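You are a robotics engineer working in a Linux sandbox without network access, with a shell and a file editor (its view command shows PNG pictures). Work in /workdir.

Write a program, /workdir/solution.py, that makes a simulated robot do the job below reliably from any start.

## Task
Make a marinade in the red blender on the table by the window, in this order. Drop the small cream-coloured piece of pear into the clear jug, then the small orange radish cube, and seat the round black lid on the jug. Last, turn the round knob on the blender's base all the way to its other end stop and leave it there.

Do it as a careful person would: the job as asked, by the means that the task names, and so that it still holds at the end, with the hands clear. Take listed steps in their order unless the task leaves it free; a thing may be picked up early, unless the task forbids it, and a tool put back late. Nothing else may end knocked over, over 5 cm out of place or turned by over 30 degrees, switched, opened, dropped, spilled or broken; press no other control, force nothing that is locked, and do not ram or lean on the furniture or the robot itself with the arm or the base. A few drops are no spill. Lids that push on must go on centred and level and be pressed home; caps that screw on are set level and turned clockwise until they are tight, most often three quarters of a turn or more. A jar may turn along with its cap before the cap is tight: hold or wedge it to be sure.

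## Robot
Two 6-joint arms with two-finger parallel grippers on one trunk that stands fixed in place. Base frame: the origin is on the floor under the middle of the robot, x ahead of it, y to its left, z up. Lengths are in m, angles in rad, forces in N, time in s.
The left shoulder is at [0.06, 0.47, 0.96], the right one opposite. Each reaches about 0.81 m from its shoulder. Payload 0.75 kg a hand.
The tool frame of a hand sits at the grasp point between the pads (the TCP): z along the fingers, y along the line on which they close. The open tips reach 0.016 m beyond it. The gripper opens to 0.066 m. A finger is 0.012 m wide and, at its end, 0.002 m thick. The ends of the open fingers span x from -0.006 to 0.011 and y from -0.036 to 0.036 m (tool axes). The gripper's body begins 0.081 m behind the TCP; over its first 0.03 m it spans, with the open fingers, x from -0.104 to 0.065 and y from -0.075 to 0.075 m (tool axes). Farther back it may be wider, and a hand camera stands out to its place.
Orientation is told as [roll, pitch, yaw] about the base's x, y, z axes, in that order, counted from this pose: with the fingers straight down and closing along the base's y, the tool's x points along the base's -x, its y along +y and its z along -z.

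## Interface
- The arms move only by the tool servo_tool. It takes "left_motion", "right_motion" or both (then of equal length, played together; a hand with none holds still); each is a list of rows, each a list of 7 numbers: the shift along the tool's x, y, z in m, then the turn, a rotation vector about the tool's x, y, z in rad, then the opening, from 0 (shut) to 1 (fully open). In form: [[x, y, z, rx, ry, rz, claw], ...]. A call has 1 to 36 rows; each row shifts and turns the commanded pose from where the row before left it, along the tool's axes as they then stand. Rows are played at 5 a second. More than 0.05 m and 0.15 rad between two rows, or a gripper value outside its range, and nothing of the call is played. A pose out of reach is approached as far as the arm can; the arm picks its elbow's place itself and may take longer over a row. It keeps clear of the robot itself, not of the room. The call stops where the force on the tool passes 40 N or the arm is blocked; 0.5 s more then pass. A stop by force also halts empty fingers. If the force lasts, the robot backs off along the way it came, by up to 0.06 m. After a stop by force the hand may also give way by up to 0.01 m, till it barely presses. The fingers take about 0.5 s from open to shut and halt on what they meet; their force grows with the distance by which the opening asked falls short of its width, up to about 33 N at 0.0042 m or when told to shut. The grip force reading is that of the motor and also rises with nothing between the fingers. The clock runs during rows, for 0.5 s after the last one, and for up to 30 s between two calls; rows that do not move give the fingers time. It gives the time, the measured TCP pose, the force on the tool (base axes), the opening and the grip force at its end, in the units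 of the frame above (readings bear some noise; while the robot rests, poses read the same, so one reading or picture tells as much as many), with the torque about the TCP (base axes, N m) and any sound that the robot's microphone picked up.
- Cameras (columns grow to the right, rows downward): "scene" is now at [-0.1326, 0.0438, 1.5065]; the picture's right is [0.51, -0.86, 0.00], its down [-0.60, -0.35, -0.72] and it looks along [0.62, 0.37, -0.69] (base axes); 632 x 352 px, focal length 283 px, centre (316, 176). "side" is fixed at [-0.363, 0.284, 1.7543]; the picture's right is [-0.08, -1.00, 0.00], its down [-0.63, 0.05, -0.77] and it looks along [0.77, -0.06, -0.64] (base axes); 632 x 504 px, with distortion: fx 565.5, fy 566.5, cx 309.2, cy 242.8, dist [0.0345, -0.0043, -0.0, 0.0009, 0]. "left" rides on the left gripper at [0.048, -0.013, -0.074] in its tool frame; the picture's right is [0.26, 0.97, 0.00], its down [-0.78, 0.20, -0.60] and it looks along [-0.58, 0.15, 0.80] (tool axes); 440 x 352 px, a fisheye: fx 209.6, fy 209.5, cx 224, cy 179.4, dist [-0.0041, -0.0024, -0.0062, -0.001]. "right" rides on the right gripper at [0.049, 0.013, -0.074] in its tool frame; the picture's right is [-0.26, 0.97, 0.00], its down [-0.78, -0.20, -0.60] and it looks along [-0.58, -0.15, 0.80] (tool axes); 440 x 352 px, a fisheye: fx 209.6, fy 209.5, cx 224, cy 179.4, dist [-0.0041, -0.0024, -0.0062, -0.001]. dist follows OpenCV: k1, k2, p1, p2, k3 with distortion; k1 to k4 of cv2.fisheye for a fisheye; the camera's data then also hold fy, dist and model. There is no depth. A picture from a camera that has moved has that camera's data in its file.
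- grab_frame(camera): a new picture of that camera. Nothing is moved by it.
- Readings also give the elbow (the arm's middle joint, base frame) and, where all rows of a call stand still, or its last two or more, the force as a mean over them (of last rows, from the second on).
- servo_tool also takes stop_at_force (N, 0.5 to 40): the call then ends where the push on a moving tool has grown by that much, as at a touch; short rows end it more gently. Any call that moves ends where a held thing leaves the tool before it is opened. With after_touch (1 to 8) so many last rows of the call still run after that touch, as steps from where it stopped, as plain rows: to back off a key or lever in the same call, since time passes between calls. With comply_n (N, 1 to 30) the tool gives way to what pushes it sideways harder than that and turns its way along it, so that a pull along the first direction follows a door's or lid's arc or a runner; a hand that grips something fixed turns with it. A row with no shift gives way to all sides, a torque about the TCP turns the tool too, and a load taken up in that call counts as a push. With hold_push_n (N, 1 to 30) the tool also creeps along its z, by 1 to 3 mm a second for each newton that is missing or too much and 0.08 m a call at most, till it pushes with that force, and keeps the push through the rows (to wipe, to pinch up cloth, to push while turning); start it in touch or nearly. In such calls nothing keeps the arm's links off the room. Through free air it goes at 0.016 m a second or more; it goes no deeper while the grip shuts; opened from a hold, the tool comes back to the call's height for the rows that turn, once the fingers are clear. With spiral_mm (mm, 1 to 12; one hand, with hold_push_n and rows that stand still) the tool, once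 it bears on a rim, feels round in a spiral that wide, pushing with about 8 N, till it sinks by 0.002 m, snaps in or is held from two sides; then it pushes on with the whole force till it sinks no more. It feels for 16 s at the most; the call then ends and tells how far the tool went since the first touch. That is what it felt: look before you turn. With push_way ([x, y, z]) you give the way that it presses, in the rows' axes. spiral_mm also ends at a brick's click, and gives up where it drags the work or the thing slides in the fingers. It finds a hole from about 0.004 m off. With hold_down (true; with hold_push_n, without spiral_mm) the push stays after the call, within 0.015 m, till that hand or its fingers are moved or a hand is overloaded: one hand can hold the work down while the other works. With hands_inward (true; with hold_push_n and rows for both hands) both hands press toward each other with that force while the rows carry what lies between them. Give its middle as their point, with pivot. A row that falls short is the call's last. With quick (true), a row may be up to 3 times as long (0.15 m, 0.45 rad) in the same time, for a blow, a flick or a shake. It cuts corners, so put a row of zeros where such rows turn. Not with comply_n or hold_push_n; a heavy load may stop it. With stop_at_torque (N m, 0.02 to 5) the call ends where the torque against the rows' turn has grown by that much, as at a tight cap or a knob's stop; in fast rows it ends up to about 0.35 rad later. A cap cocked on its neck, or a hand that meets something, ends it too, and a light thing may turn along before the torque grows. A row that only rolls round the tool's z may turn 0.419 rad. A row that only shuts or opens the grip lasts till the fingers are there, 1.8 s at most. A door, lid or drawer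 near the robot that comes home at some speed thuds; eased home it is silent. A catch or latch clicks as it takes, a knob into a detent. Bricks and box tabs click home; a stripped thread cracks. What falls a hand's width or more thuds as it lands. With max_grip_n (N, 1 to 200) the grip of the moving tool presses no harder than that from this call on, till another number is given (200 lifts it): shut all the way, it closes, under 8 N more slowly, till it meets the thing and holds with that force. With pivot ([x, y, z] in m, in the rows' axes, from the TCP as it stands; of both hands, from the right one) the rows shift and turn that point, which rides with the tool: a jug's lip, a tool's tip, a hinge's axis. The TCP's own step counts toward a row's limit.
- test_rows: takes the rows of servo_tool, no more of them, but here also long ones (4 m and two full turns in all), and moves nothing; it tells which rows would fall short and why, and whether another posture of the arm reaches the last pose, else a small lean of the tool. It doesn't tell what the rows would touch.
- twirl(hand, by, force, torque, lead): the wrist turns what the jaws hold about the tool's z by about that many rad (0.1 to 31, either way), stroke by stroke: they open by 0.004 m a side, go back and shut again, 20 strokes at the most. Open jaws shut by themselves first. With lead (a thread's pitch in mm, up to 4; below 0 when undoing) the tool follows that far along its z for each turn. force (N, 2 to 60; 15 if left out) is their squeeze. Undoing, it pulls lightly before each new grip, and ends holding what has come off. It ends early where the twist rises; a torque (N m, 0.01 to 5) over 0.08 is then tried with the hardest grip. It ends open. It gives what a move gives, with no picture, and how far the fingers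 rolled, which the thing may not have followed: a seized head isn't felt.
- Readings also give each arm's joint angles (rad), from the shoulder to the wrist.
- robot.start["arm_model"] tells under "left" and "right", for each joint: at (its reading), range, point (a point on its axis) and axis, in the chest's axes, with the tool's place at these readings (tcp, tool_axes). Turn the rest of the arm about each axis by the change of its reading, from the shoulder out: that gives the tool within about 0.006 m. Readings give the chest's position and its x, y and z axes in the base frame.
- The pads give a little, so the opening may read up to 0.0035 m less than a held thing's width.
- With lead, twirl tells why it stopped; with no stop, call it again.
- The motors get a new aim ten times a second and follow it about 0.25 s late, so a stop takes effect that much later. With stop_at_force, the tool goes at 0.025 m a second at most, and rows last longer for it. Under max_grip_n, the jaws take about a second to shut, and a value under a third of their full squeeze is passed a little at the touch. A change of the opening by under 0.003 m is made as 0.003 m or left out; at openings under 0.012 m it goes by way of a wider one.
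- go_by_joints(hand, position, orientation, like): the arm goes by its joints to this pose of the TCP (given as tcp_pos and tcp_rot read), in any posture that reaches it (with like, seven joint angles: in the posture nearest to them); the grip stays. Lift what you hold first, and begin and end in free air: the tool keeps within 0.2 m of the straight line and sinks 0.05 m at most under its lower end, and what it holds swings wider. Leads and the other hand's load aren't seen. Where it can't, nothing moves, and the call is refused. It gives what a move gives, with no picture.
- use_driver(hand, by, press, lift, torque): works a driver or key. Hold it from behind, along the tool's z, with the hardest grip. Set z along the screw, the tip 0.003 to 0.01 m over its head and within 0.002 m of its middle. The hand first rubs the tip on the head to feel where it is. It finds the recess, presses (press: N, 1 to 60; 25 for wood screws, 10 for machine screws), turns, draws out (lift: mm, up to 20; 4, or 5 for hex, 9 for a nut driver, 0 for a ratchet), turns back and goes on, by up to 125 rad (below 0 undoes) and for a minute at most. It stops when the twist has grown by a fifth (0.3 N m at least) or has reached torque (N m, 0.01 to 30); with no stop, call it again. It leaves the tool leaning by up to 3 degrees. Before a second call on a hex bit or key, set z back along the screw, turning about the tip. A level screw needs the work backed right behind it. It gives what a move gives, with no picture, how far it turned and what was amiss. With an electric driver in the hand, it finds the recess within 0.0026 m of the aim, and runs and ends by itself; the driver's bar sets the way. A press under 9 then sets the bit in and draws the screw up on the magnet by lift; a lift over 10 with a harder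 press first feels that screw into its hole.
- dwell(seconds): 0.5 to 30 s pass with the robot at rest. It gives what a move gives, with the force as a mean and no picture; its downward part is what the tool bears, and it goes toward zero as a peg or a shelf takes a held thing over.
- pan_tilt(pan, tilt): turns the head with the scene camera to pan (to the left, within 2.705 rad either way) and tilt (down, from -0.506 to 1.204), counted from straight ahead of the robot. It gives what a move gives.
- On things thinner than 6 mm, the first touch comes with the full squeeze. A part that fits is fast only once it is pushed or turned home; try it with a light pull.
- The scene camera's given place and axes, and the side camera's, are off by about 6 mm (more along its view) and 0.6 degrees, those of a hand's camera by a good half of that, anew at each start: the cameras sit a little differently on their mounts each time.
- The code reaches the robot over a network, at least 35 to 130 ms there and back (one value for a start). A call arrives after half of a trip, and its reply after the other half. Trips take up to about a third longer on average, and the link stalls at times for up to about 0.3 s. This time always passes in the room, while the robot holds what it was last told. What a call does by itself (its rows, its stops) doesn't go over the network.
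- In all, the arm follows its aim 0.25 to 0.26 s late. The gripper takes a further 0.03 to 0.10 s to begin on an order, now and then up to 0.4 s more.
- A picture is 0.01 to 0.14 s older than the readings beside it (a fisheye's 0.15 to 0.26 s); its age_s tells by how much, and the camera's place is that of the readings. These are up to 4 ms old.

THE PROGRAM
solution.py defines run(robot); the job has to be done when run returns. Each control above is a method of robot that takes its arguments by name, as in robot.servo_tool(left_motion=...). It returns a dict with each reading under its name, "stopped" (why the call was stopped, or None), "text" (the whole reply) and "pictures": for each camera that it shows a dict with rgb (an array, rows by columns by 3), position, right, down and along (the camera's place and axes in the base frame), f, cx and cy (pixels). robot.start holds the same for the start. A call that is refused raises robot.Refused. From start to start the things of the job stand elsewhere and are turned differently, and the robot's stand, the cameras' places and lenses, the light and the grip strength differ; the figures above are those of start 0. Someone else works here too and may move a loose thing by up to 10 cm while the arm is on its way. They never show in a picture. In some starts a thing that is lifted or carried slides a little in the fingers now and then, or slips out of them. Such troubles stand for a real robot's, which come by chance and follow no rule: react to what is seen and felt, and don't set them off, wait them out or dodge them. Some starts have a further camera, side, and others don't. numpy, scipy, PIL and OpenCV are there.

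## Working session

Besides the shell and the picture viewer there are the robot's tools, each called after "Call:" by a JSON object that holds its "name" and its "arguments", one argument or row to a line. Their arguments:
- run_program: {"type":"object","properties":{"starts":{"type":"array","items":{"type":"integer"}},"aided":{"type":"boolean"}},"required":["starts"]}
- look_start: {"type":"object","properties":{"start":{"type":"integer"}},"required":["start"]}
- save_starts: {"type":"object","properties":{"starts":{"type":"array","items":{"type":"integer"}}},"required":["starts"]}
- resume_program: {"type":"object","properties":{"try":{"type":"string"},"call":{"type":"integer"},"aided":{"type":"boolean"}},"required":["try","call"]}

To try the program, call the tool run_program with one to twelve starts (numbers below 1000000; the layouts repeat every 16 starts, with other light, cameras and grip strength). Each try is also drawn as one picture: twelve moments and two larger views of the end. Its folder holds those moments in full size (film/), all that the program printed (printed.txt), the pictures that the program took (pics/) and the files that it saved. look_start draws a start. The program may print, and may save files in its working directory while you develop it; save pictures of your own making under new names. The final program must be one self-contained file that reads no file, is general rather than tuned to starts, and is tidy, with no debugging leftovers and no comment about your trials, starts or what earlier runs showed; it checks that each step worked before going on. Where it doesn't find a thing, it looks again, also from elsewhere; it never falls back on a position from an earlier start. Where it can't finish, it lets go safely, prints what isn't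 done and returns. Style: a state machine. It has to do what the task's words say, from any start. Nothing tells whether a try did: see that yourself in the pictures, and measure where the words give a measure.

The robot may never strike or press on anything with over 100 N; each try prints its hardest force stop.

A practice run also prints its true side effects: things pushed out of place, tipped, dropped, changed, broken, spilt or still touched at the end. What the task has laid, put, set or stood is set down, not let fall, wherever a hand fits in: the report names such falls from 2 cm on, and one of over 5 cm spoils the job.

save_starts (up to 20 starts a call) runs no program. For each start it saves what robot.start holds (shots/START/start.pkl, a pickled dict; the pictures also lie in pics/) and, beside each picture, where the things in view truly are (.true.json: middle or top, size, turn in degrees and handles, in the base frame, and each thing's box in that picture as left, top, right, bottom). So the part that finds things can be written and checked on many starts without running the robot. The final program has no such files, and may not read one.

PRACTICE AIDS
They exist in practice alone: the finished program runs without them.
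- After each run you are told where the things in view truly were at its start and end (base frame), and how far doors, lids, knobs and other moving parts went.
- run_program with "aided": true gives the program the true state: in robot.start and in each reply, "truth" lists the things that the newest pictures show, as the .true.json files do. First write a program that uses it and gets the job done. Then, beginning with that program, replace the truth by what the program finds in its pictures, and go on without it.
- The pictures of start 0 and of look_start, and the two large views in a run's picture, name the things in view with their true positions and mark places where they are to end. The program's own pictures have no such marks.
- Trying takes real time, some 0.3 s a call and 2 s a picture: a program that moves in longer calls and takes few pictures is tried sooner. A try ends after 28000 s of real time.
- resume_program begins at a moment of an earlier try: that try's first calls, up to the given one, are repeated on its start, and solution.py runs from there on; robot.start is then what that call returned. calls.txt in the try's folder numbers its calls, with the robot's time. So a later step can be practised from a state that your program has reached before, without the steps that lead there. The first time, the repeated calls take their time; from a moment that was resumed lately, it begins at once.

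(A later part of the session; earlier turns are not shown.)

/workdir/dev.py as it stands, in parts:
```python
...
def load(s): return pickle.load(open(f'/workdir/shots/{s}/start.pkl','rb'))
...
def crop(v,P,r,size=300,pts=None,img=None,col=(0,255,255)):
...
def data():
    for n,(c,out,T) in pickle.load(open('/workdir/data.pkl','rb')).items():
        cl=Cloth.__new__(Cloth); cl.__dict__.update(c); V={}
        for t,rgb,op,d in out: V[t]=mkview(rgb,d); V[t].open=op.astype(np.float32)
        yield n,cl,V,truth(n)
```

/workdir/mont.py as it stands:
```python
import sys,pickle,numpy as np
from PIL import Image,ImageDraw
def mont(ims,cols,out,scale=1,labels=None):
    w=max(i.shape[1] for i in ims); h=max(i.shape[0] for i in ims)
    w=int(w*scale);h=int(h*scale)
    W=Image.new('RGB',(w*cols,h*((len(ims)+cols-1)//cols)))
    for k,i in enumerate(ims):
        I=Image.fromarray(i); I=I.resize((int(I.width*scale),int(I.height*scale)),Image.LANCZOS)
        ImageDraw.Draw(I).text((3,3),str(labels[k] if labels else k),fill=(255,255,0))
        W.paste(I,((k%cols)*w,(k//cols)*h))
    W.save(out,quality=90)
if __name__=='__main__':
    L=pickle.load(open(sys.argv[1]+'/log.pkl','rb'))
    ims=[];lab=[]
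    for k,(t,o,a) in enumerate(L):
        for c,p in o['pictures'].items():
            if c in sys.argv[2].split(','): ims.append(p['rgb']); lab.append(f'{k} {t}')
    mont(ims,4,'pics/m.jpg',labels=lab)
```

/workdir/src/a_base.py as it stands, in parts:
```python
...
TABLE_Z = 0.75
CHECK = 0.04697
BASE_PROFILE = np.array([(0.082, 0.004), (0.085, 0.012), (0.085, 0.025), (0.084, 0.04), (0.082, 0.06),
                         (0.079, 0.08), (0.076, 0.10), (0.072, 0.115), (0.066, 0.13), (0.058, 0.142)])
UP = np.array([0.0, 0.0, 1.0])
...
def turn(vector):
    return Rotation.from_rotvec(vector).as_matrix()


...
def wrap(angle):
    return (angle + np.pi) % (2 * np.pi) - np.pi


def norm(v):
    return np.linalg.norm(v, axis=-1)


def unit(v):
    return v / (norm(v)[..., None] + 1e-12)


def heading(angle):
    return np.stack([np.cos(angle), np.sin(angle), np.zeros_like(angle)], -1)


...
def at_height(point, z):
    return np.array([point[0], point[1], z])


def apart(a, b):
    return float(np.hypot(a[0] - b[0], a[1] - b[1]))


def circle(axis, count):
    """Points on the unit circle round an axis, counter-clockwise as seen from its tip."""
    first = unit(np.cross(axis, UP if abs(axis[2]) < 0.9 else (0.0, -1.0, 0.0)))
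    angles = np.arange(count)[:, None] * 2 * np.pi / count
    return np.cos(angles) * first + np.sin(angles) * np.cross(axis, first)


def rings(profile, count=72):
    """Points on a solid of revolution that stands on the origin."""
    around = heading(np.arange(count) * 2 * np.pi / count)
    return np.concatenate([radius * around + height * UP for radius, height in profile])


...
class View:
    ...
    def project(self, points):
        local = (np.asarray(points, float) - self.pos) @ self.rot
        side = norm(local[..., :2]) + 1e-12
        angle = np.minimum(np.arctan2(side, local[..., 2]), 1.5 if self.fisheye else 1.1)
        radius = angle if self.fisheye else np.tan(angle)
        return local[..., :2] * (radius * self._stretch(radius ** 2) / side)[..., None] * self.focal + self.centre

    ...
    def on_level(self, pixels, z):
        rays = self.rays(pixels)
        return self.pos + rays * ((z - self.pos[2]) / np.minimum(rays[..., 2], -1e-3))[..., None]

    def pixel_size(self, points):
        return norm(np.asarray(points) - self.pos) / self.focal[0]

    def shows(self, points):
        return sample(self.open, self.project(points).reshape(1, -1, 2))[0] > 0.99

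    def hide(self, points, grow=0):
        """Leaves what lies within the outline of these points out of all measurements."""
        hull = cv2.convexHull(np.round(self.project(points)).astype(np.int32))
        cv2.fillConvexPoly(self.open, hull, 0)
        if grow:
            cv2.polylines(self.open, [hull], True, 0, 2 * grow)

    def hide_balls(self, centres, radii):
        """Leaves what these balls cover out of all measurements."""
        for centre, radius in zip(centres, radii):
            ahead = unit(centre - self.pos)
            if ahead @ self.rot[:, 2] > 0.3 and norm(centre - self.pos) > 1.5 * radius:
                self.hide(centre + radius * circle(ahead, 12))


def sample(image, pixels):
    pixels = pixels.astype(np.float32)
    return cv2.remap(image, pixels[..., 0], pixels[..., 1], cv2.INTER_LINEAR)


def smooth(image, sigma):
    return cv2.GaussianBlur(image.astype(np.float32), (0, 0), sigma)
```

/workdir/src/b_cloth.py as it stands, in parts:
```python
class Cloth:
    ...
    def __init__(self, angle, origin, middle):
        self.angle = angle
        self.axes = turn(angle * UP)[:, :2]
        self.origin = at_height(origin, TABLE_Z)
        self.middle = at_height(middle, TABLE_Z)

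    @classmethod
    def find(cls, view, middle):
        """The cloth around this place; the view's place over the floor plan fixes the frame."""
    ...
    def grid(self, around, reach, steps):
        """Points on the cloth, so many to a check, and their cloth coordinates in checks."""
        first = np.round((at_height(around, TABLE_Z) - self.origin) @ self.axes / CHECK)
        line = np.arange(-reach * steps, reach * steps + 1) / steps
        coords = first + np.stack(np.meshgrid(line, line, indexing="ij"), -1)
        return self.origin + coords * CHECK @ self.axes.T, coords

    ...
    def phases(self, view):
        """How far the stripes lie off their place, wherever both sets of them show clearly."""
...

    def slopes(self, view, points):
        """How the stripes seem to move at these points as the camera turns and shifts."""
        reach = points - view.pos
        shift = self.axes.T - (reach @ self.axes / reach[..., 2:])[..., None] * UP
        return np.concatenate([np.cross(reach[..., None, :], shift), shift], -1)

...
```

View /workdir/pics/m.jpg

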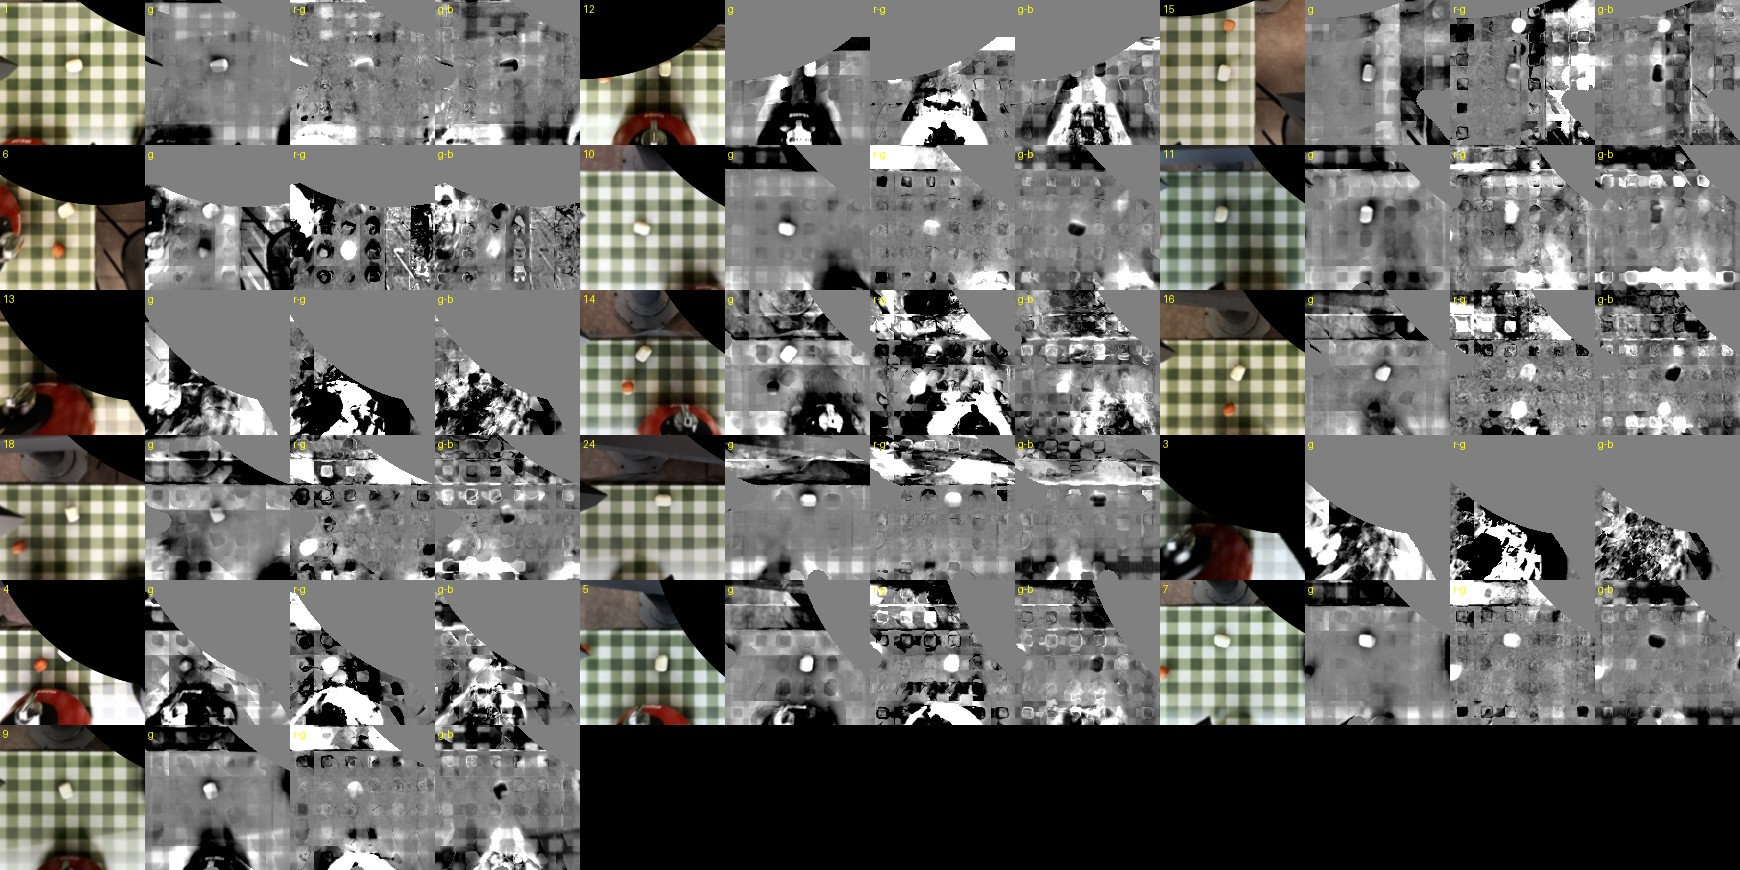

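```bash
cd /workdir && python3 - <<'E'
s=open('src/a_base.py').read()
a=s.index('BASE_PROFILE'); b=s.index('UP = ')
s=s[:a]+'''BASE_PROFILE = np.array([(0.08, 0.002), (0.0815, 0.006), (0.0845, 0.012), (0.0845, 0.025), (0.0835, 0.04), (0.082, 0.06),
                         (0.0804, 0.08), (0.0789, 0.1), (0.0745, 0.115), (0.0675, 0.13), (0.058, 0.142)])
COLLAR_PROFILE = np.array([(0.051, 0.147), (0.051, 0.18)])
JUG_PROFILE = np.array([(0.051, 0.18), (0.062, 0.215), (0.068, 0.355)])
LID_PROFILE = np.array([(0.062, 0.0), (0.072, 0.013), (0.072, 0.017), (0.025, 0.038)])
PIECE_SIZE = {"pear": np.array([0.03, 0.022, 0.018]), "radish": np.array([0.022, 0.022, 0.02])}
'''+s[b:]
open('src/a_base.py','w').write(s)
E
cat > t_p2.py <<'E'
from dev import *
import warnings; warnings.simplefilter('ignore')
B=pickle.load(open('/tmp/B.pkl','rb'))
def extent(cl,views):
    P=[]
    for v in views:
        if not v.registered: continue
        p,ph,clear,fp=cl.phases(v); ok=clear&(np.abs(ph).max(-1)<0.6)
        ok=cv2.erode(ok.astype(np.uint8),np.ones((2,2)))>0
        P.append((p[ok]-cl.origin)@cl.axes)
    P=np.concatenate(P); return np.percentile(P,[0.3,99.7],axis=0)
def margin(cl,ex,p):
    c=(p-cl.origin)@cl.axes; return np.minimum(c-ex[0],ex[1]-c).min(-1)
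def pmap(v,cl,kind,S=12):
    r,g,b=np.moveaxis(np.log(v.rgb+20),-1,0)
    pts,_=cl.grid(cl.middle,cl.REACH,S); px=v.project(pts)
    fp=norm(pts-v.pos)*v.pixel_size(pts)/(v.pos[2]-TABLE_Z)
    known=(sample(v.open,px)>0.99)&(fp<0.008)
    f=sample(smooth(r if kind=='pear' else 2*(r-g),0.6),px)
    k=S/CHECK
    def mean(a,s): return smooth(a*known,s*k)/(smooth(known,s*k)+1e-6)
    C=mean(f,0.005)-mean(f,0.015)
    ok=known&(smooth(known,0.01*k)>0.8)
    sh=np.sort([np.roll(np.where(ok,C,-9),(a*S,b*S),(0,1)) for a in(-1,0,1) for b in (-1,0,1) if a or b],0)
    valid=(sh>-9).sum(0)
    pred=np.take_along_axis(sh,np.clip(7-valid//4,0,7)[None],0)[0]
    sc=np.where(ok&(valid>=2),C-pred,0) if kind=='pear' else C*ok
    if kind=='pear':
        white=cv2.dilate(mean(f,0.005)*known,np.ones((S+1,S+1)))
        sc*=np.clip((mean(f,0.005)-white)/0.15+1,0,1)
        sc*=mean(sample(r-g,px),0.005)<0.2
    return v.on_level(px,TABLE_Z+0.013),sc,ok
if __name__=='__main__':
  ims=[];lab=[]
  for n,cl,V,T in data():
    off=B[n]-T['blender']; ex=extent(cl,[v for t,v in V.items() if t!='drop'])
    for t,v in V.items():
        if t=='drop': continue
        v.hide(B[n]+rings(np.vstack([BASE_PROFILE+(0.004,0),[(0.11,0.085)]])),2); v.hide(B[n]+rings(JUG_PROFILE),2); v.hide(T['lid']+off+rings(LID_PROFILE),2)
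    for kind in sys.argv[1:2]:
        s='%2d '%n
        for t,v in V.items():
            if t in('drop',): continue
            P,sc,ok=pmap(v,cl,kind); d=norm(P-(T[kind]+off)); on=margin(cl,ex,P)>-0.025
            if not ok[d<0.006].any(): s+='| %s  -- %.2f '%(t[:3]+t[-4:],(sc*on).max()); continue
            tr=(sc*on)[d<0.012].max(); fa=(sc*on)[d>0.03].max()
            s+='| %s %.2f %.2f%s'%(t[:3]+t[-4:],tr,fa,'*' if fa>tr else ' ')
            if fa>0.7*tr and t[:3] in('pea','rad'):
                k=np.unravel_index(np.argmax(sc*on*(d>0.03)),sc.shape); ims+=[crop(v,T[kind]+off,0.07,140),crop(v,P[k],0.07,140)]; lab+=['%d %s %.2f'%(n,t[:3]+t[-4:],tr),'%.2f'%fa]
        print(s)
  mont(ims,12,'pics/m.jpg',labels=lab)
E
python3 t_p2.py pear
```

```text
 1 | peahigh 0.24 0.46*| peanear 0.21 0.20 | radhigh  -- 0.52 | radnear  -- 0.31 | obsrver 0.41 0.98*| lidhigh  -- 0.28 | lidnear  -- 0.21 | dia0.10  -- 0.35 | dia0.05  -- 0.24 | scecene 0.05 0.41*
12 | peahigh 0.41 0.33 | peanear 0.50 0.13 | radhigh 0.45 0.32 | radnear  -- 0.38 | obsrver 0.16 0.08 | lidhigh  -- 0.32 | lidnear  -- 0.20 | dia0.10 0.47 0.49*| scecene 0.22 0.10 
15 | peahigh 0.18 0.18*| peanear 0.19 0.22*| radhigh 0.12 0.18*| radnear 0.35 0.25 | obsrver 0.11 0.15*| lidhigh  -- 0.13 | lidnear  -- 0.09 | dia0.10  -- 0.38 | dia0.05  -- 0.33 | scecene 0.29 0.30*
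 6 | peahigh 0.32 0.48*| peanear 0.47 0.33 | radhigh  -- 0.11 | radnear 0.21 0.17 | obsrver 0.48 0.22 | lidhigh  -- 0.14 | lidnear  -- 0.09 | dia0.10 0.52 0.27 | dia0.05  -- 0.22 | scecene 0.16 0.27*
10 | peahigh 0.58 0.64*| peanear 0.63 0.16 | radhigh 0.58 0.14 | radnear 0.74 0.43 | obsrver 0.54 0.43 | lidhigh 0.00 0.34*| lidnear  -- 0.13 | dia0.10  -- 0.29 | dia0.05  -- 0.26 | scecene 0.13 0.46*
11 | peahigh 0.45 0.62*| peanear 0.47 0.20 | radhigh 0.39 0.44*| radnear  -- 0.20 | obsrver 0.45 0.17 | lidhigh  -- 0.26 | lidnear  -- 0.17 | dia0.10  -- 0.48 | dia0.05  -- 0.24 | scecene 0.43 0.45*
13 | peahigh  -- 0.16 | peanear  -- 0.00 | radhigh 0.00 0.42*| radnear  -- 0.33 | obsrver 0.26 0.26*| lidhigh 0.37 0.24 | lidnear  -- 0.12 | dia0.10 0.33 0.39*| dia0.05 0.18 0.32*| scecene 0.23 0.31*
14 | peahigh 0.63 0.60 | peanear 0.40 0.23 | radhigh  -- 0.30 | radnear  -- 0.00 | obsrver 0.47 0.45 | lidhigh  -- 0.23 | lidnear  -- 0.15 | dia0.10  -- 0.40 | dia0.05  -- 0.36 | scecene 0.42 0.28 
16 | peahigh 0.51 0.42 | peanear 0.42 0.44*| radhigh  -- 0.19 | radnear  -- 0.25 | obsrver 0.61 0.73*| lidhigh 0.36 0.20 | lidnear  -- 0.30 | dia0.10  -- 0.43 | dia0.05  -- 0.37 | scecene 0.24 0.47*
18 | peahigh 0.16 0.17*| peanear 0.07 0.14*| radhigh  -- 0.27 | radnear  -- 0.00 | obsrver 0.17 0.18*| lidhigh  -- 0.21 | lidnear  -- 0.33 | dia0.10  -- 0.25 | dia0.05  -- 0.29 | scecene 0.11 0.35*
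24 | peahigh 0.50 0.20 | peanear 0.42 0.30 | radhigh  -- 0.22 | radnear  -- 0.35 | obsrver 0.23 0.79*| lidhigh  -- 0.27 | lidnear  -- 0.12 | dia0.10  -- 0.31 | dia0.05  -- 0.19 | scecene 0.17 0.43*
 3 | peahigh  -- 0.17 | peanear 0.12 0.22*| radhigh  -- 0.51 | radnear  -- 0.25 | obsrver 0.39 0.16 | lidhigh 0.60 0.29 | lidnear  -- 0.14 | dia0.10 0.18 0.40*| dia0.05 0.06 0.19*| scecene 0.14 0.96*
 4 | peahigh  -- 0.23 | peanear 0.03 0.18*| radhigh  -- 0.33 | radnear 0.15 0.46*| obsrver 0.14 0.30*| lidhigh 0.32 0.24 | lidnear  -- 0.22 | dia0.10 0.24 0.47*| dia0.05 0.32 0.25 | scecene 0.06 0.97*
 5 | peahigh 0.71 0.49 | peanear  -- 0.00 | radhigh 0.83 0.29 | radnear  -- 0.33 | obsrver 0.65 1.04*| lidhigh 0.41 0.31 | lidnear  -- 0.10 | dia0.10 0.64 0.48 | dia0.05 0.43 0.43*| scecene 0.62 0.36 
 7 | peahigh 0.56 0.48 | peanear 0.42 0.15 | radhigh  -- 0.20 | radnear  -- 0.25 | obsrver 0.31 0.56*| lidhigh 0.58 0.27 | lidnear  -- 0.18 | dia0.10  -- 0.36 | dia0.05  -- 0.22 | scecene 0.40 0.35 
 9 | peahigh 0.40 0.28 | peanear 0.60 0.12 | radhigh  -- 0.13 | radnear  -- 0.15 | obsrver  -- 0.26 | lidhigh  -- 0.41 | lidnear 0.13 0.14*| dia0.10  -- 0.31 | dia0.05  -- 0.14 | scecene 0.05 0.37*
```

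View /workdir/pics/m.jpg

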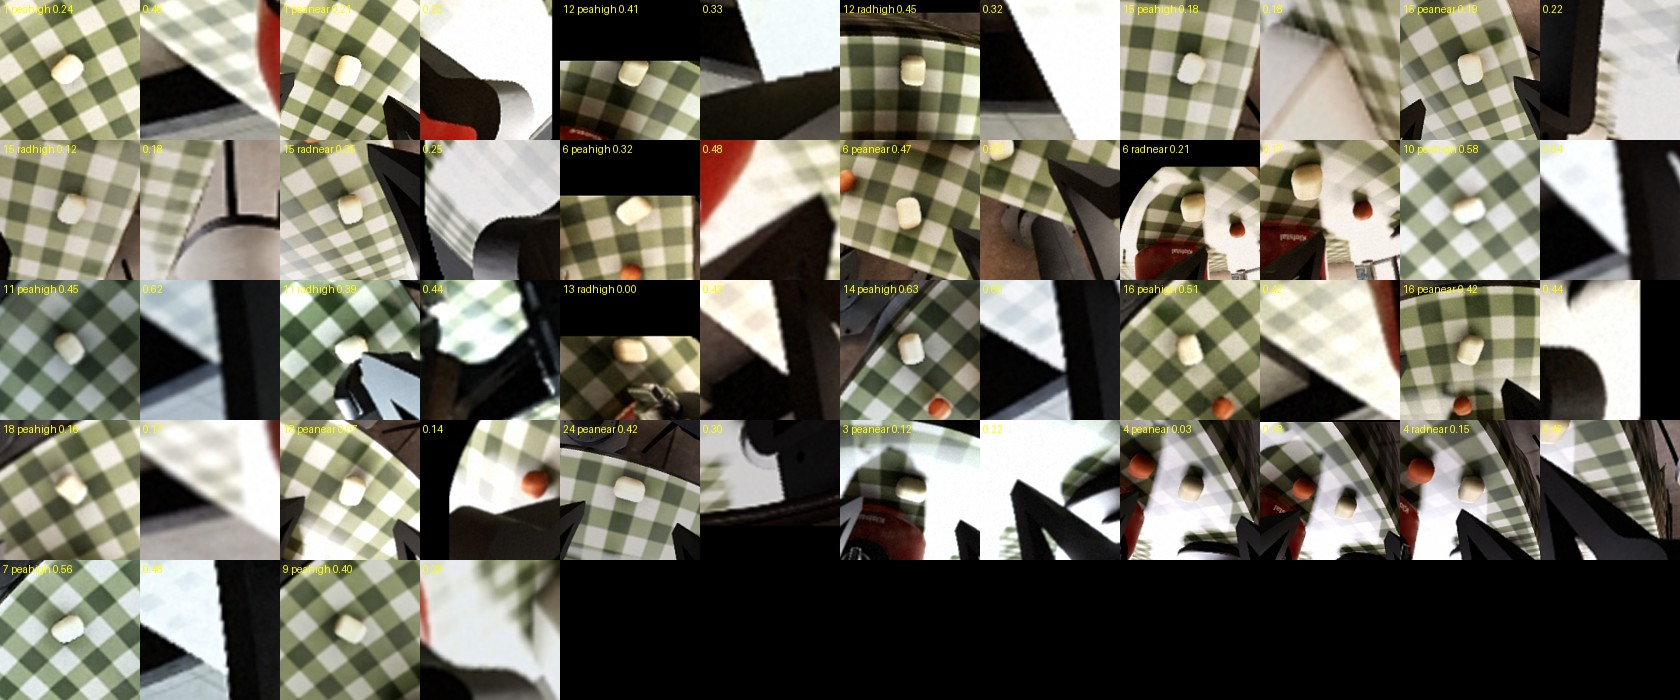

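```bash
cd /workdir && cat > t_p3.py <<'E'
from dev import *
B=pickle.load(open('/tmp/B.pkl','rb'))
ims=[];lab=[]
for n,cl,V,T in data():
    off=B[n]-T['blender']
    for t in ('pear piece high','pear piece near','scene'):
        if t not in V: continue
        v=V[t]
        r,g,b=np.moveaxis(np.log(smooth(v.rgb,0.8)+20),-1,0)
        p,ph,clear,fp=cl.phases(v); m=np.zeros(r.shape,np.uint8)
        for u in v.project(p[clear]): cv2.circle(m,(int(u[0]),int(u[1])),5,1,-1)
        m=(m>0)&(v.open>0); a=(r-g)-smooth(r-g,8); c=(g-b)-smooth(g-b,8)
        k=-np.median(a[m]*np.sign(c[m]))/np.median(np.abs(c[m]))
        w=(r-g)+k*(g-b); w-=np.median(w[m])
        ims+=[crop(v,T['pear']+off,0.09,140),crop(v,T['pear']+off,0.09,140,img=128+1500*w)]; lab+=['%d %s'%(n,t[-4:]),'%.2f'%k]
mont(ims,12,'pics/m.jpg',labels=lab,scale=1.0)
E
python3 t_p3.py 2>&1 | grep -v Warn
```

```text
(no output)
```

View /workdir/pics/m.jpg

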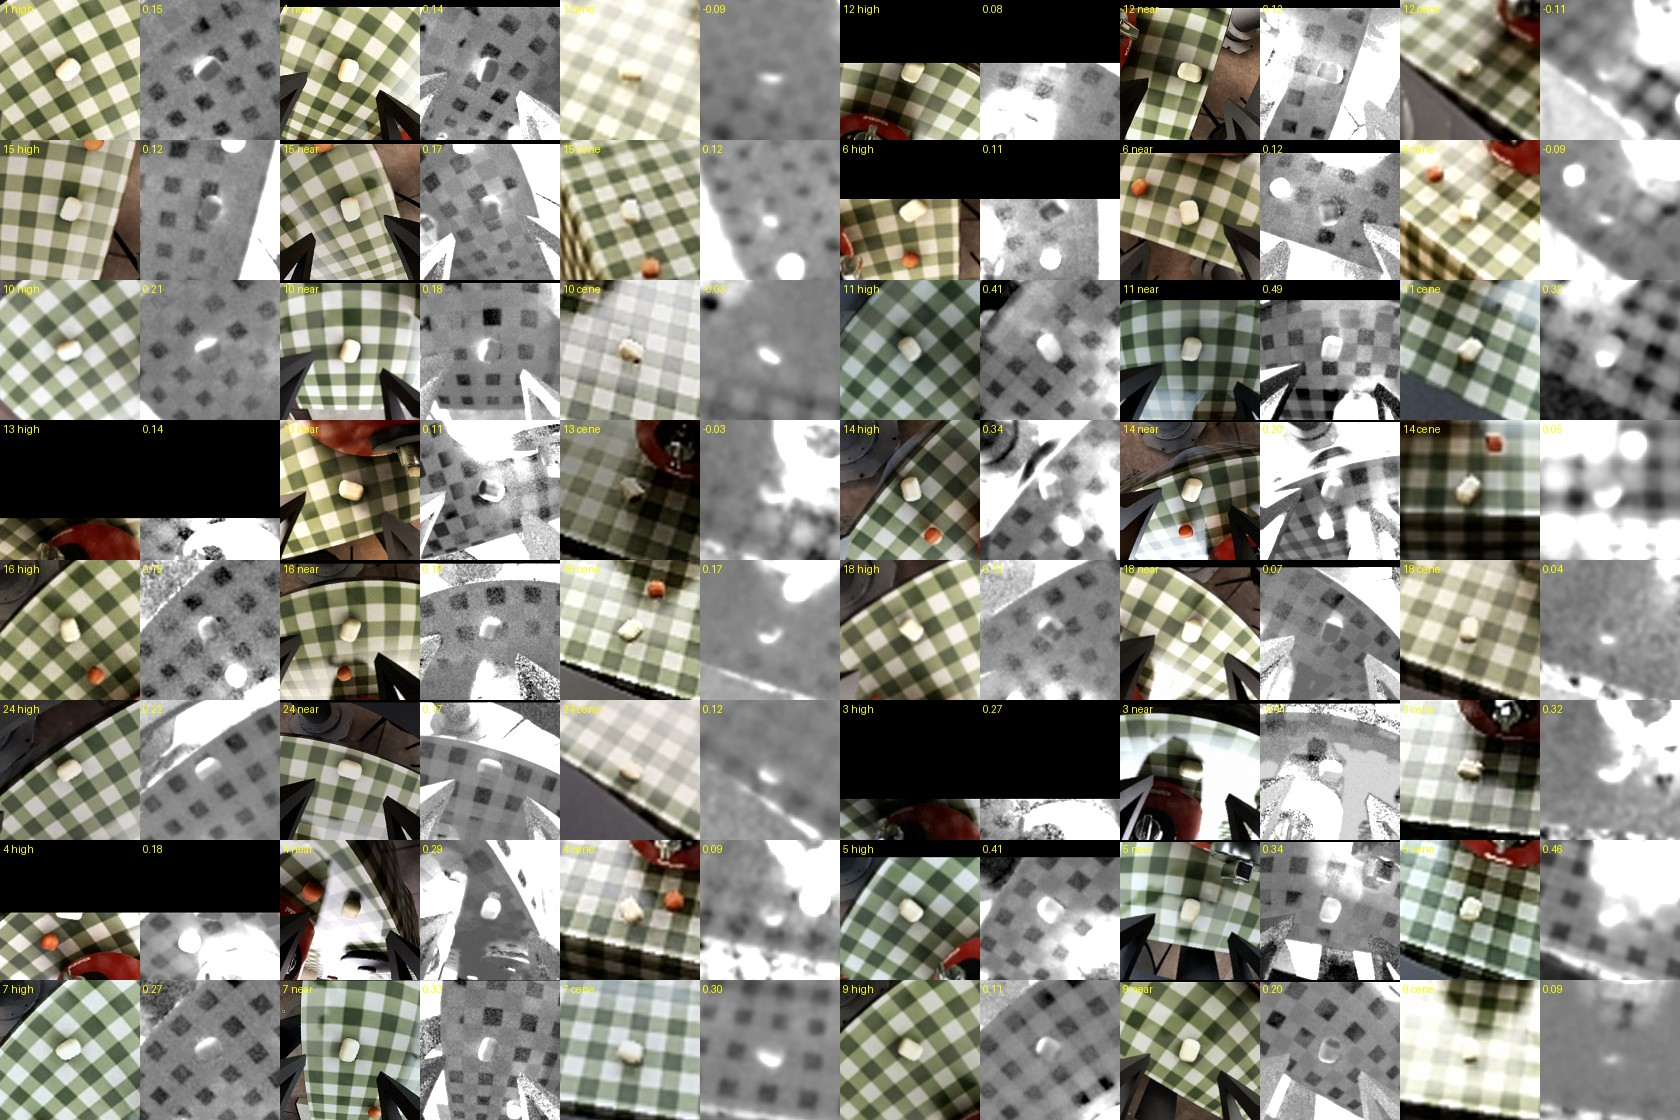

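```bash
cd /workdir && python3 - <<'E'
s=open('src/b_cloth.py').read()
s=s.replace('''        self.middle = at_height(middle, TABLE_Z)

    @classmethod''','''        self.middle = at_height(middle, TABLE_Z)
        self.seen = np.zeros((0, 2))

    @classmethod''')
s=s.replace('''    def slopes(self, view, points):''','''    def extend(self, view):
        """Takes note of where a registered view shows the table's top."""
        points, phase, clear, _ = self.phases(view)
        top = cv2.erode((clear & (np.abs(phase).max(-1) < 0.6)).astype(np.uint8), np.ones((2, 2))) > 0
        self.seen = np.unique(np.vstack([self.seen, np.round((points[top] - self.origin) @ self.axes, 3)]), axis=0)

    def margin(self, points):
        """How far these points lie within the edges of the table, as far as it has been seen."""
        low, high = np.percentile(self.seen, [0.5, 99.5], axis=0)
        coords = (points - self.origin) @ self.axes
        return np.minimum(coords - low, high - coords).min(-1)

    def slopes(self, view, points):''')
open('src/b_cloth.py','w').write(s)
E
cat > src/c_things.py <<'E'


# ---------------------------------------------------------------------------------------------
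# The pieces of pear and radish
# ---------------------------------------------------------------------------------------------
def piece_cue(view, kind):
    """An image in which the piece is brighter than the cloth, and the pixels that may be either."""
    red, green, blue = np.moveaxis(np.log(smooth(view.rgb, 0.6) + 20), -1, 0)
    if kind == "radish":
        return np.minimum(red - green, 2 * (green - blue)), view.open
    return red, view.open * cv2.erode(((red - green < 0.2) & (green > 3.9)).astype(np.float32), np.ones((3, 3)))


def piece_hints(view, cloth, kind):
    """Where on the table blobs of a piece's size break the cloth's pattern, the strongest first."""
    steps = 12
    image, plain = piece_cue(view, kind)
    points = cloth.grid(cloth.middle, cloth.REACH, steps)[0]
    pixels = view.project(points)
    known = sample(plain, pixels) > 0.99
    level = sample(image, pixels) * known
    inner, outer = (smooth(level, sigma) / (smooth(known, sigma) + 1e-6) for sigma in (1.3, 4))
    blob = np.where(known & (smooth(known, 2.5) > 0.6), inner - outer, -9)
    neighbours = np.sort([np.roll(blob, (a * steps, b * steps), (0, 1))
                          for a, b in itertools.product((-1, 0, 1), repeat=2) if a or b], 0)
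    count = (neighbours > -9).sum(0)
    score = (blob - np.take_along_axis(neighbours, (7 - count // 4)[None], 0)[0]) * (count > 0)
    peaks = (score == cv2.dilate(score, np.ones((9, 9)))) & (score > 0.03)
    places = view.on_level(pixels[peaks][np.argsort(-score[peaks])], TABLE_Z + 0.012)
    return places[cloth.margin(places) > -0.03]


def match_piece(view, cloth, kind, hint, cue):
    """How well a piece shows against the cloth next to the hint, its middle and its yaw."""
    steps, size = 32, PIECE_SIZE[kind]
    behind = view.on_level(view.project(hint), TABLE_Z)
    points, coords = cloth.grid(behind, 2, steps)
    pixels = view.project(points)
    level, known = sample(cue[0], pixels), sample(cue[1], pixels) > 0.99
    away = norm(points - behind)
    around = (away > 0.024) & (away < 0.065) & (sample(view.open, pixels) > 0.99)
    if (around & known).sum() < 1500:
        return 0.0, hint, 0.0
    blur = 0.5 + view.pixel_size(hint) * steps / CHECK
    x, y = np.moveaxis((points - behind) @ cloth.axes / CHECK, -1, 0)
    a, b = (smooth(np.sign(np.round(np.cos(2 * np.pi * c), 6)), blur) for c in np.moveaxis(coords, -1, 0))
    terms = np.stack([np.ones_like(x), a, b, a * b, x, y, x * x, x * y, y * y, (a + b) * x, (a + b) * y], -1)
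    rows, values, weight = terms[around & known], level[around & known], 1.0
    for _ in range(5):
        fit = np.linalg.solve((rows.T * weight) @ rows + 1e-3 * np.eye(11), (rows.T * weight) @ values)
        weight = 1 / (1 + ((values - rows @ fit) / 0.05) ** 2)
    excess = level - terms @ fit
    evidence = (np.tanh(excess / 0.08) if kind == "pear" else np.clip(excess / 0.15 - 1, -1, 1)) * known
    corners = np.array([(i * u, j * v, w) for i, j in itertools.product((-1, 1), repeat=2)
                        for u, v, w in ((0.5, 0.3, 0), (0.33, 0.5, 0), (0.4, 0.2, 0.5), (0.25, 0.38, 0.5), (0.4, 0.35, -0.35))]) * size
    best = (0.0, hint, 0.0)
    for yaw in np.radians(np.arange(0, 180 if kind == "pear" else 90, 10)):
        shadow = view.on_level(view.project(hint + corners @ turn(yaw * UP).T), TABLE_Z) - behind
        inside = np.zeros((49, 49), np.uint8)
        hull = cv2.convexHull(np.round(16 * (24 + shadow @ cloth.axes[:, ::-1] * steps / CHECK)).astype(np.int32))
        cv2.fillConvexPoly(inside, hull, 255, cv2.LINE_AA, 4)
        band = cv2.dilate(inside, cv2.getStructuringElement(cv2.MORPH_ELLIPSE, (7, 7))) - inside
        fits = cv2.filter2D(evidence, -1, inside / inside.sum() - 0.5 * band / band.sum()) * (away < 0.015)
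        peak = np.unravel_index(np.argmax(fits), fits.shape)
        if fits[peak] > best[0]:
            best = (fits[peak], view.on_level(pixels[peak], TABLE_Z + size[2] / 2), yaw)
    match_piece.dbg=(np.sum(weight)/around.sum(),fit[1:3].min(),evidence,np.median(level[away<0.008]-(terms[...,[0,4,5]]@fit[[0,4,5]])[away<0.008])/ (fit[1:3].sum()+1e-6))
    return best
E
cat > t_p2.py <<'E'
from dev import *
B=pickle.load(open('/tmp/B.pkl','rb'))
def prep():
  for n,cl,V,T in data():
    off=B[n]-T['blender']; cl.seen=np.zeros((0,2)); V.pop('drop',None)
    for t,v in V.items():
        if v.registered: cl.extend(v)
        v.hide(B[n]+rings(BASE_PROFILE+(0.002,0)),1); v.hide(B[n]+rings(JUG_PROFILE),2); v.hide(T['lid']+off+rings(LID_PROFILE),2)
        v.hide_balls([B[n]+0.095*heading(T['facing'])+0.085*UP],[0.025])
    yield n,cl,V,T,off
if __name__=='__main__':
  ims=[];lab=[];kind=sys.argv[1]; R=[]
  for n,cl,V,T,off in prep():
        for t,v in V.items():
            P=T[kind]+off; vis=v.shows(P+0.015*heading(np.arange(8.))).all(); ang=np.degrees(np.arccos(-unit(P-v.pos)[2]))
            H=piece_hints(v,cl,kind); cue=piece_cue(v,kind); got=False
            for k,h in enumerate(H[:12]):
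                m=match_piece(v,cl,kind,h,cue); tr=apart(m[1],P)<0.012
                if m[0]==0: continue
                a=np.degrees(np.arccos(-unit(h-v.pos)[2])); d=match_piece.dbg
                if tr and not got: got=True; print(n,t,'ang %d rank %d score %.2f cloth %.2f con %.2f lev %.2f'%(ang,k,m[0],d[0],d[1],d[3]),((m[1]-P)[:2]*1000).round(1),int(np.degrees(wrap((m[2]-T[kind+'_yaw'])*(2 if kind=='pear' else 4))/(2 if kind=='pear' else 4))))
                elif not tr and m[0]>0.55 and a<50: R.append((m[0],crop(v,h,0.07,140),'%d %.2f %.2f %.2f %.1f'%(n,m[0],d[0],d[1],d[3])))
            if vis and not got and ang<60: print(n,t,'ang %d MISSED'%ang)
  R.sort(key=lambda r:-r[0]); print(len(R)); mont([r[1] for r in R[:72]],12,'pics/m.jpg',labels=[r[2] for r in R[:72]])
E
time python3 t_p2.py pear
```

```text
1 pear piece high ang 9 rank 0 score 1.17 cloth 0.63 con 0.22 lev 0.98 [-2.  -0.9] -1
1 pear piece near ang 18 rank 0 score 1.17 cloth 0.58 con 0.21 lev 1.08 [-2.4 -2.1] -1
1 observer ang 36 rank 0 score 0.98 cloth 0.70 con 0.22 lev 0.95 [-3.6  3.5] 9
1 dial 0.10 ang 30 rank 4 score 0.46 cloth 0.73 con 0.26 lev 0.95 [-1.6  0.5] -11
1 scene ang 34 MISSED
12 pear piece high ang 17 rank 0 score 0.95 cloth 0.43 con 0.17 lev 1.46 [-0.4  3.1] 2
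12 pear piece near ang 7 rank 0 score 1.12 cloth 0.33 con 0.19 lev 1.39 [-0.8  2.2] 2
12 radish cube high ang 22 rank 0 score 1.10 cloth 0.31 con 0.19 lev 1.53 [0.1 3.6] 2
12 radish cube near ang 32 rank 3 score 0.41 cloth 0.51 con 0.22 lev 0.27 [3.4 1.3] 81
12 observer ang 49 rank 0 score 0.92 cloth 0.43 con 0.17 lev 1.25 [2.  0.9] 2
12 dial 0.10 ang 22 rank 0 score 1.09 cloth 0.33 con 0.22 lev 1.44 [0.1 2.7] 2
12 scene ang 38 rank 5 score 0.82 cloth 0.37 con 0.16 lev 1.56 [6.8 5.6] -27
15 pear piece high ang 11 rank 4 score 1.13 cloth 0.66 con 0.16 lev 1.02 [-1.5 -0.3] 4
15 pear piece near ang 19 rank 6 score 1.08 cloth 0.59 con 0.18 lev 1.18 [-1.   1.2] -6
15 radish cube high ang 27 rank 0 score 1.07 cloth 0.73 con 0.15 lev 0.99 [0.  0.9] -6
15 radish cube near ang 43 rank 0 score 0.89 cloth 0.65 con 0.17 lev 1.14 [-0.6  0.2] 4
15 observer ang 43 rank 8 score 0.79 cloth 0.89 con 0.07 lev 0.93 [ 3.2 -1.3] 13
15 scene ang 41 rank 0 score 0.83 cloth 0.71 con 0.20 lev 0.80 [ 1.7 -0.5] 43
6 pear piece high ang 19 rank 0 score 1.03 cloth 0.66 con 0.20 lev 1.08 [-0.1  2.1] -4
6 pear piece near ang 2 rank 0 score 1.07 cloth 0.50 con 0.22 lev 1.35 [-1.   2.8] -4
6 radish cube near ang 51 rank 1 score 0.70 cloth 0.26 con 0.08 lev 1.65 [1.3 8.2] 85
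6 observer ang 24 rank 0 score 1.03 cloth 0.60 con 0.20 lev 1.18 [1.5 1. ] -4
6 dial 0.10 ang 21 rank 0 score 1.18 cloth 0.47 con 0.18 lev 1.48 [0.6 1.6] -4
6 scene ang 38 rank 1 score 0.85 cloth 0.50 con 0.16 lev 0.78 [ 1.2 -0.2] 65
10 pear piece high ang 11 rank 0 score 1.19 cloth 0.72 con 0.21 lev 1.09 [-0.1 -2.1] -3
10 pear piece near ang 20 rank 0 score 1.24 cloth 0.66 con 0.24 lev 1.14 [-0.3 -1.5] -3
10 radish cube high ang 43 rank 0 score 1.10 cloth 0.64 con 0.25 lev 1.20 [ 1.3 -1.1] 6
10 radish cube near ang 51 rank 0 score 0.96 cloth 0.51 con 0.23 lev 1.03 [0.9 0.1] -3
10 observer ang 18 rank 0 score 1.13 cloth 0.70 con 0.22 lev 1.07 [ 0.3 -1.9] -3
10 lid high ang 55 rank 0 score 0.36 cloth 0.51 con 0.18 lev 0.28 [ 3.5 -1.2] 46
10 lid near ang 73 rank 8 score 0.56 cloth 0.70 con 0.11 lev 1.40 [ 5.7 -5.4] 27
10 scene ang 32 rank 4 score 0.68 cloth 0.79 con 0.07 lev 1.23 [ 4.1 -2.1] 6
11 pear piece high ang 10 rank 0 score 1.13 cloth 0.64 con 0.24 lev 1.23 [-1.8  1. ] 5
11 pear piece near ang 13 rank 0 score 1.11 cloth 0.59 con 0.26 lev 1.49 [-1.7  0.3] -4
11 radish cube high ang 29 rank 0 score 0.91 cloth 0.47 con 0.28 lev 1.46 [ 0.1 -2.6] 5
11 observer ang 31 rank 0 score 0.84 cloth 0.41 con 0.26 lev 0.95 [-3.6  3.5] -4
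11 scene ang 28 rank 0 score 0.88 cloth 0.56 con 0.28 lev 1.22 [-0.1  2.2] -4
13 observer ang 37 rank 0 score 0.82 cloth 0.49 con 0.21 lev 0.87 [-1.5  8.9] -88
13 lid high ang 43 rank 0 score 0.86 cloth 0.39 con 0.15 lev 2.37 [ 1.1 -0.5] 1
13 dial 0.10 ang 34 MISSED
13 dial 0.05 ang 50 MISSED
13 scene ang 31 rank 9 score 0.73 cloth 0.53 con 0.14 lev 1.18 [1.9 5.1] 81
14 pear piece high ang 10 rank 0 score 1.19 cloth 0.32 con 0.19 lev 2.13 [-0.7  1.5] -9
14 pear piece near ang 20 rank 1 score 1.17 cloth 0.32 con 0.15 lev 2.01 [0.2 1.4] 1
14 observer ang 24 rank 0 score 0.93 cloth 0.43 con 0.23 lev 1.63 [-0. -2.] -9
14 scene ang 29 rank 0 score 0.86 cloth 0.40 con 0.27 lev 1.23 [-3.   2.9] -9
16 pear piece high ang 10 rank 0 score 1.13 cloth 0.59 con 0.24 lev 1.31 [ 1.3 -0.8] -4
16 pear piece near ang 19 rank 0 score 0.99 cloth 0.52 con 0.21 lev 1.36 [0.6 1. ] -13
16 observer ang 27 rank 0 score 0.95 cloth 0.67 con 0.24 lev 1.18 [1.8 0.8] -13
16 lid high ang 44 rank 0 score 0.97 cloth 0.54 con 0.25 lev 1.27 [ 1.5 -1.9] -4
16 scene ang 30 rank 0 score 0.83 cloth 0.62 con 0.10 lev 1.18 [2.8 3.4] -4
18 pear piece high ang 10 rank 0 score 0.99 cloth 0.63 con 0.23 lev 1.19 [0.4 0.9] 4
18 pear piece near ang 18 MISSED
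18 observer ang 36 rank 0 score 0.89 cloth 0.67 con 0.20 lev 0.89 [3.5 4.8] -76
18 scene ang 30 rank 6 score 0.86 cloth 0.73 con 0.14 lev 1.00 [5.8 3.3] 73
24 pear piece high ang 11 rank 0 score 1.17 cloth 0.46 con 0.22 lev 1.28 [-0.3 -1.8] 1
24 pear piece near ang 6 rank 0 score 1.17 cloth 0.44 con 0.16 lev 1.55 [-0.9 -0.8] 1
24 observer ang 38 rank 0 score 0.71 cloth 0.71 con 0.20 lev 1.14 [-0.6  1.7] 1
24 scene ang 31 rank 7 score 0.70 cloth 0.59 con 0.06 lev 1.39 [4.3 2.9] -8
3 pear piece near ang 47 rank 0 score 0.56 cloth 0.23 con -0.01 lev 10.88 [6.6 2.9] -23
3 observer ang 25 rank 0 score 0.85 cloth 0.50 con 0.25 lev 1.16 [-0.5 -4.7] 76
3 lid high ang 41 rank 0 score 1.07 cloth 0.44 con 0.22 lev 2.15 [ 0.2 -1.7] -4
3 dial 0.10 ang 32 rank 0 score 0.93 cloth 0.46 con 0.05 lev 3.07 [9.9 3.6] -83
3 dial 0.05 ang 47 MISSED
3 scene ang 31 rank 10 score 0.82 cloth 0.50 con 0.05 lev 2.01 [8.6 6.2] -4
4 pear piece high ang 18 rank 0 score 0.39 cloth 0.45 con 0.29 lev 0.79 [ 0.2 -0.7] 0
4 pear piece near ang 52 MISSED
4 radish cube near ang 53 MISSED
4 observer ang 36 rank 3 score 0.88 cloth 0.43 con 0.18 lev 1.17 [0.8 2.7] 0
4 lid high ang 42 rank 0 score 1.03 cloth 0.50 con 0.26 lev 1.09 [-2.3 -1.3] -9
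4 dial 0.10 ang 27 rank 1 score 0.87 cloth 0.34 con 0.21 lev 1.50 [ 6.6 -5.1] -49
4 dial 0.05 ang 42 MISSED
4 scene ang 30 MISSED
5 pear piece high ang 14 rank 0 score 1.28 cloth 0.58 con 0.25 lev 1.43 [1.2 0. ] -3
5 radish cube high ang 21 rank 0 score 1.21 cloth 0.64 con 0.24 lev 1.45 [0.7 0.7] -3
5 radish cube near ang 41 rank 0 score 0.73 cloth 0.54 con 0.17 lev 1.37 [ 1.7 -2.7] 47
5 observer ang 31 rank 0 score 1.02 cloth 0.66 con 0.25 lev 1.28 [0.8 0.1] -22
5 lid high ang 46 rank 0 score 0.92 cloth 0.59 con 0.23 lev 1.13 [-2.4  1.2] 77
5 dial 0.10 ang 22 rank 0 score 1.27 cloth 0.46 con 0.27 lev 1.39 [0.2 1.4] -3
5 dial 0.05 ang 35 rank 0 score 0.79 cloth 0.21 con 0.14 lev 1.70 [2.8 4.9] -72
5 scene ang 30 rank 0 score 0.89 cloth 0.52 con 0.27 lev 1.31 [ 3.  -0.6] -3
7 pear piece high ang 11 rank 0 score 1.24 cloth 0.69 con 0.22 lev 1.14 [-1.8 -0.6] -1
7 pear piece near ang 20 rank 0 score 1.21 cloth 0.52 con 0.22 lev 1.33 [-2.4 -0.1] -1
7 radish cube near ang 36 rank 0 score 0.28 cloth 0.70 con 0.24 lev 0.99 [-3.2 -3.8] -11
7 observer ang 26 rank 0 score 1.00 cloth 0.58 con 0.15 lev 1.07 [-1.4 -0.5] 9
7 lid high ang 46 rank 0 score 1.10 cloth 0.65 con 0.22 lev 1.10 [-1.1 -1.4] -1
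7 lid near ang 68 rank 2 score 0.48 cloth 0.60 con 0.18 lev 0.71 [-1.   0.3] 9
7 scene ang 29 rank 0 score 1.02 cloth 0.73 con 0.18 lev 0.96 [-1.2 -1.4] -1
9 pear piece high ang 11 rank 0 score 1.17 cloth 0.71 con 0.21 lev 1.34 [0.1 0.2] 2
9 pear piece near ang 20 rank 0 score 1.20 cloth 0.63 con 0.24 lev 1.23 [-1.6 -0.3] -7
9 scene ang 32 MISSED
533
real	0m52.818s
user	0m52.730s
sys	0m0.248s
```

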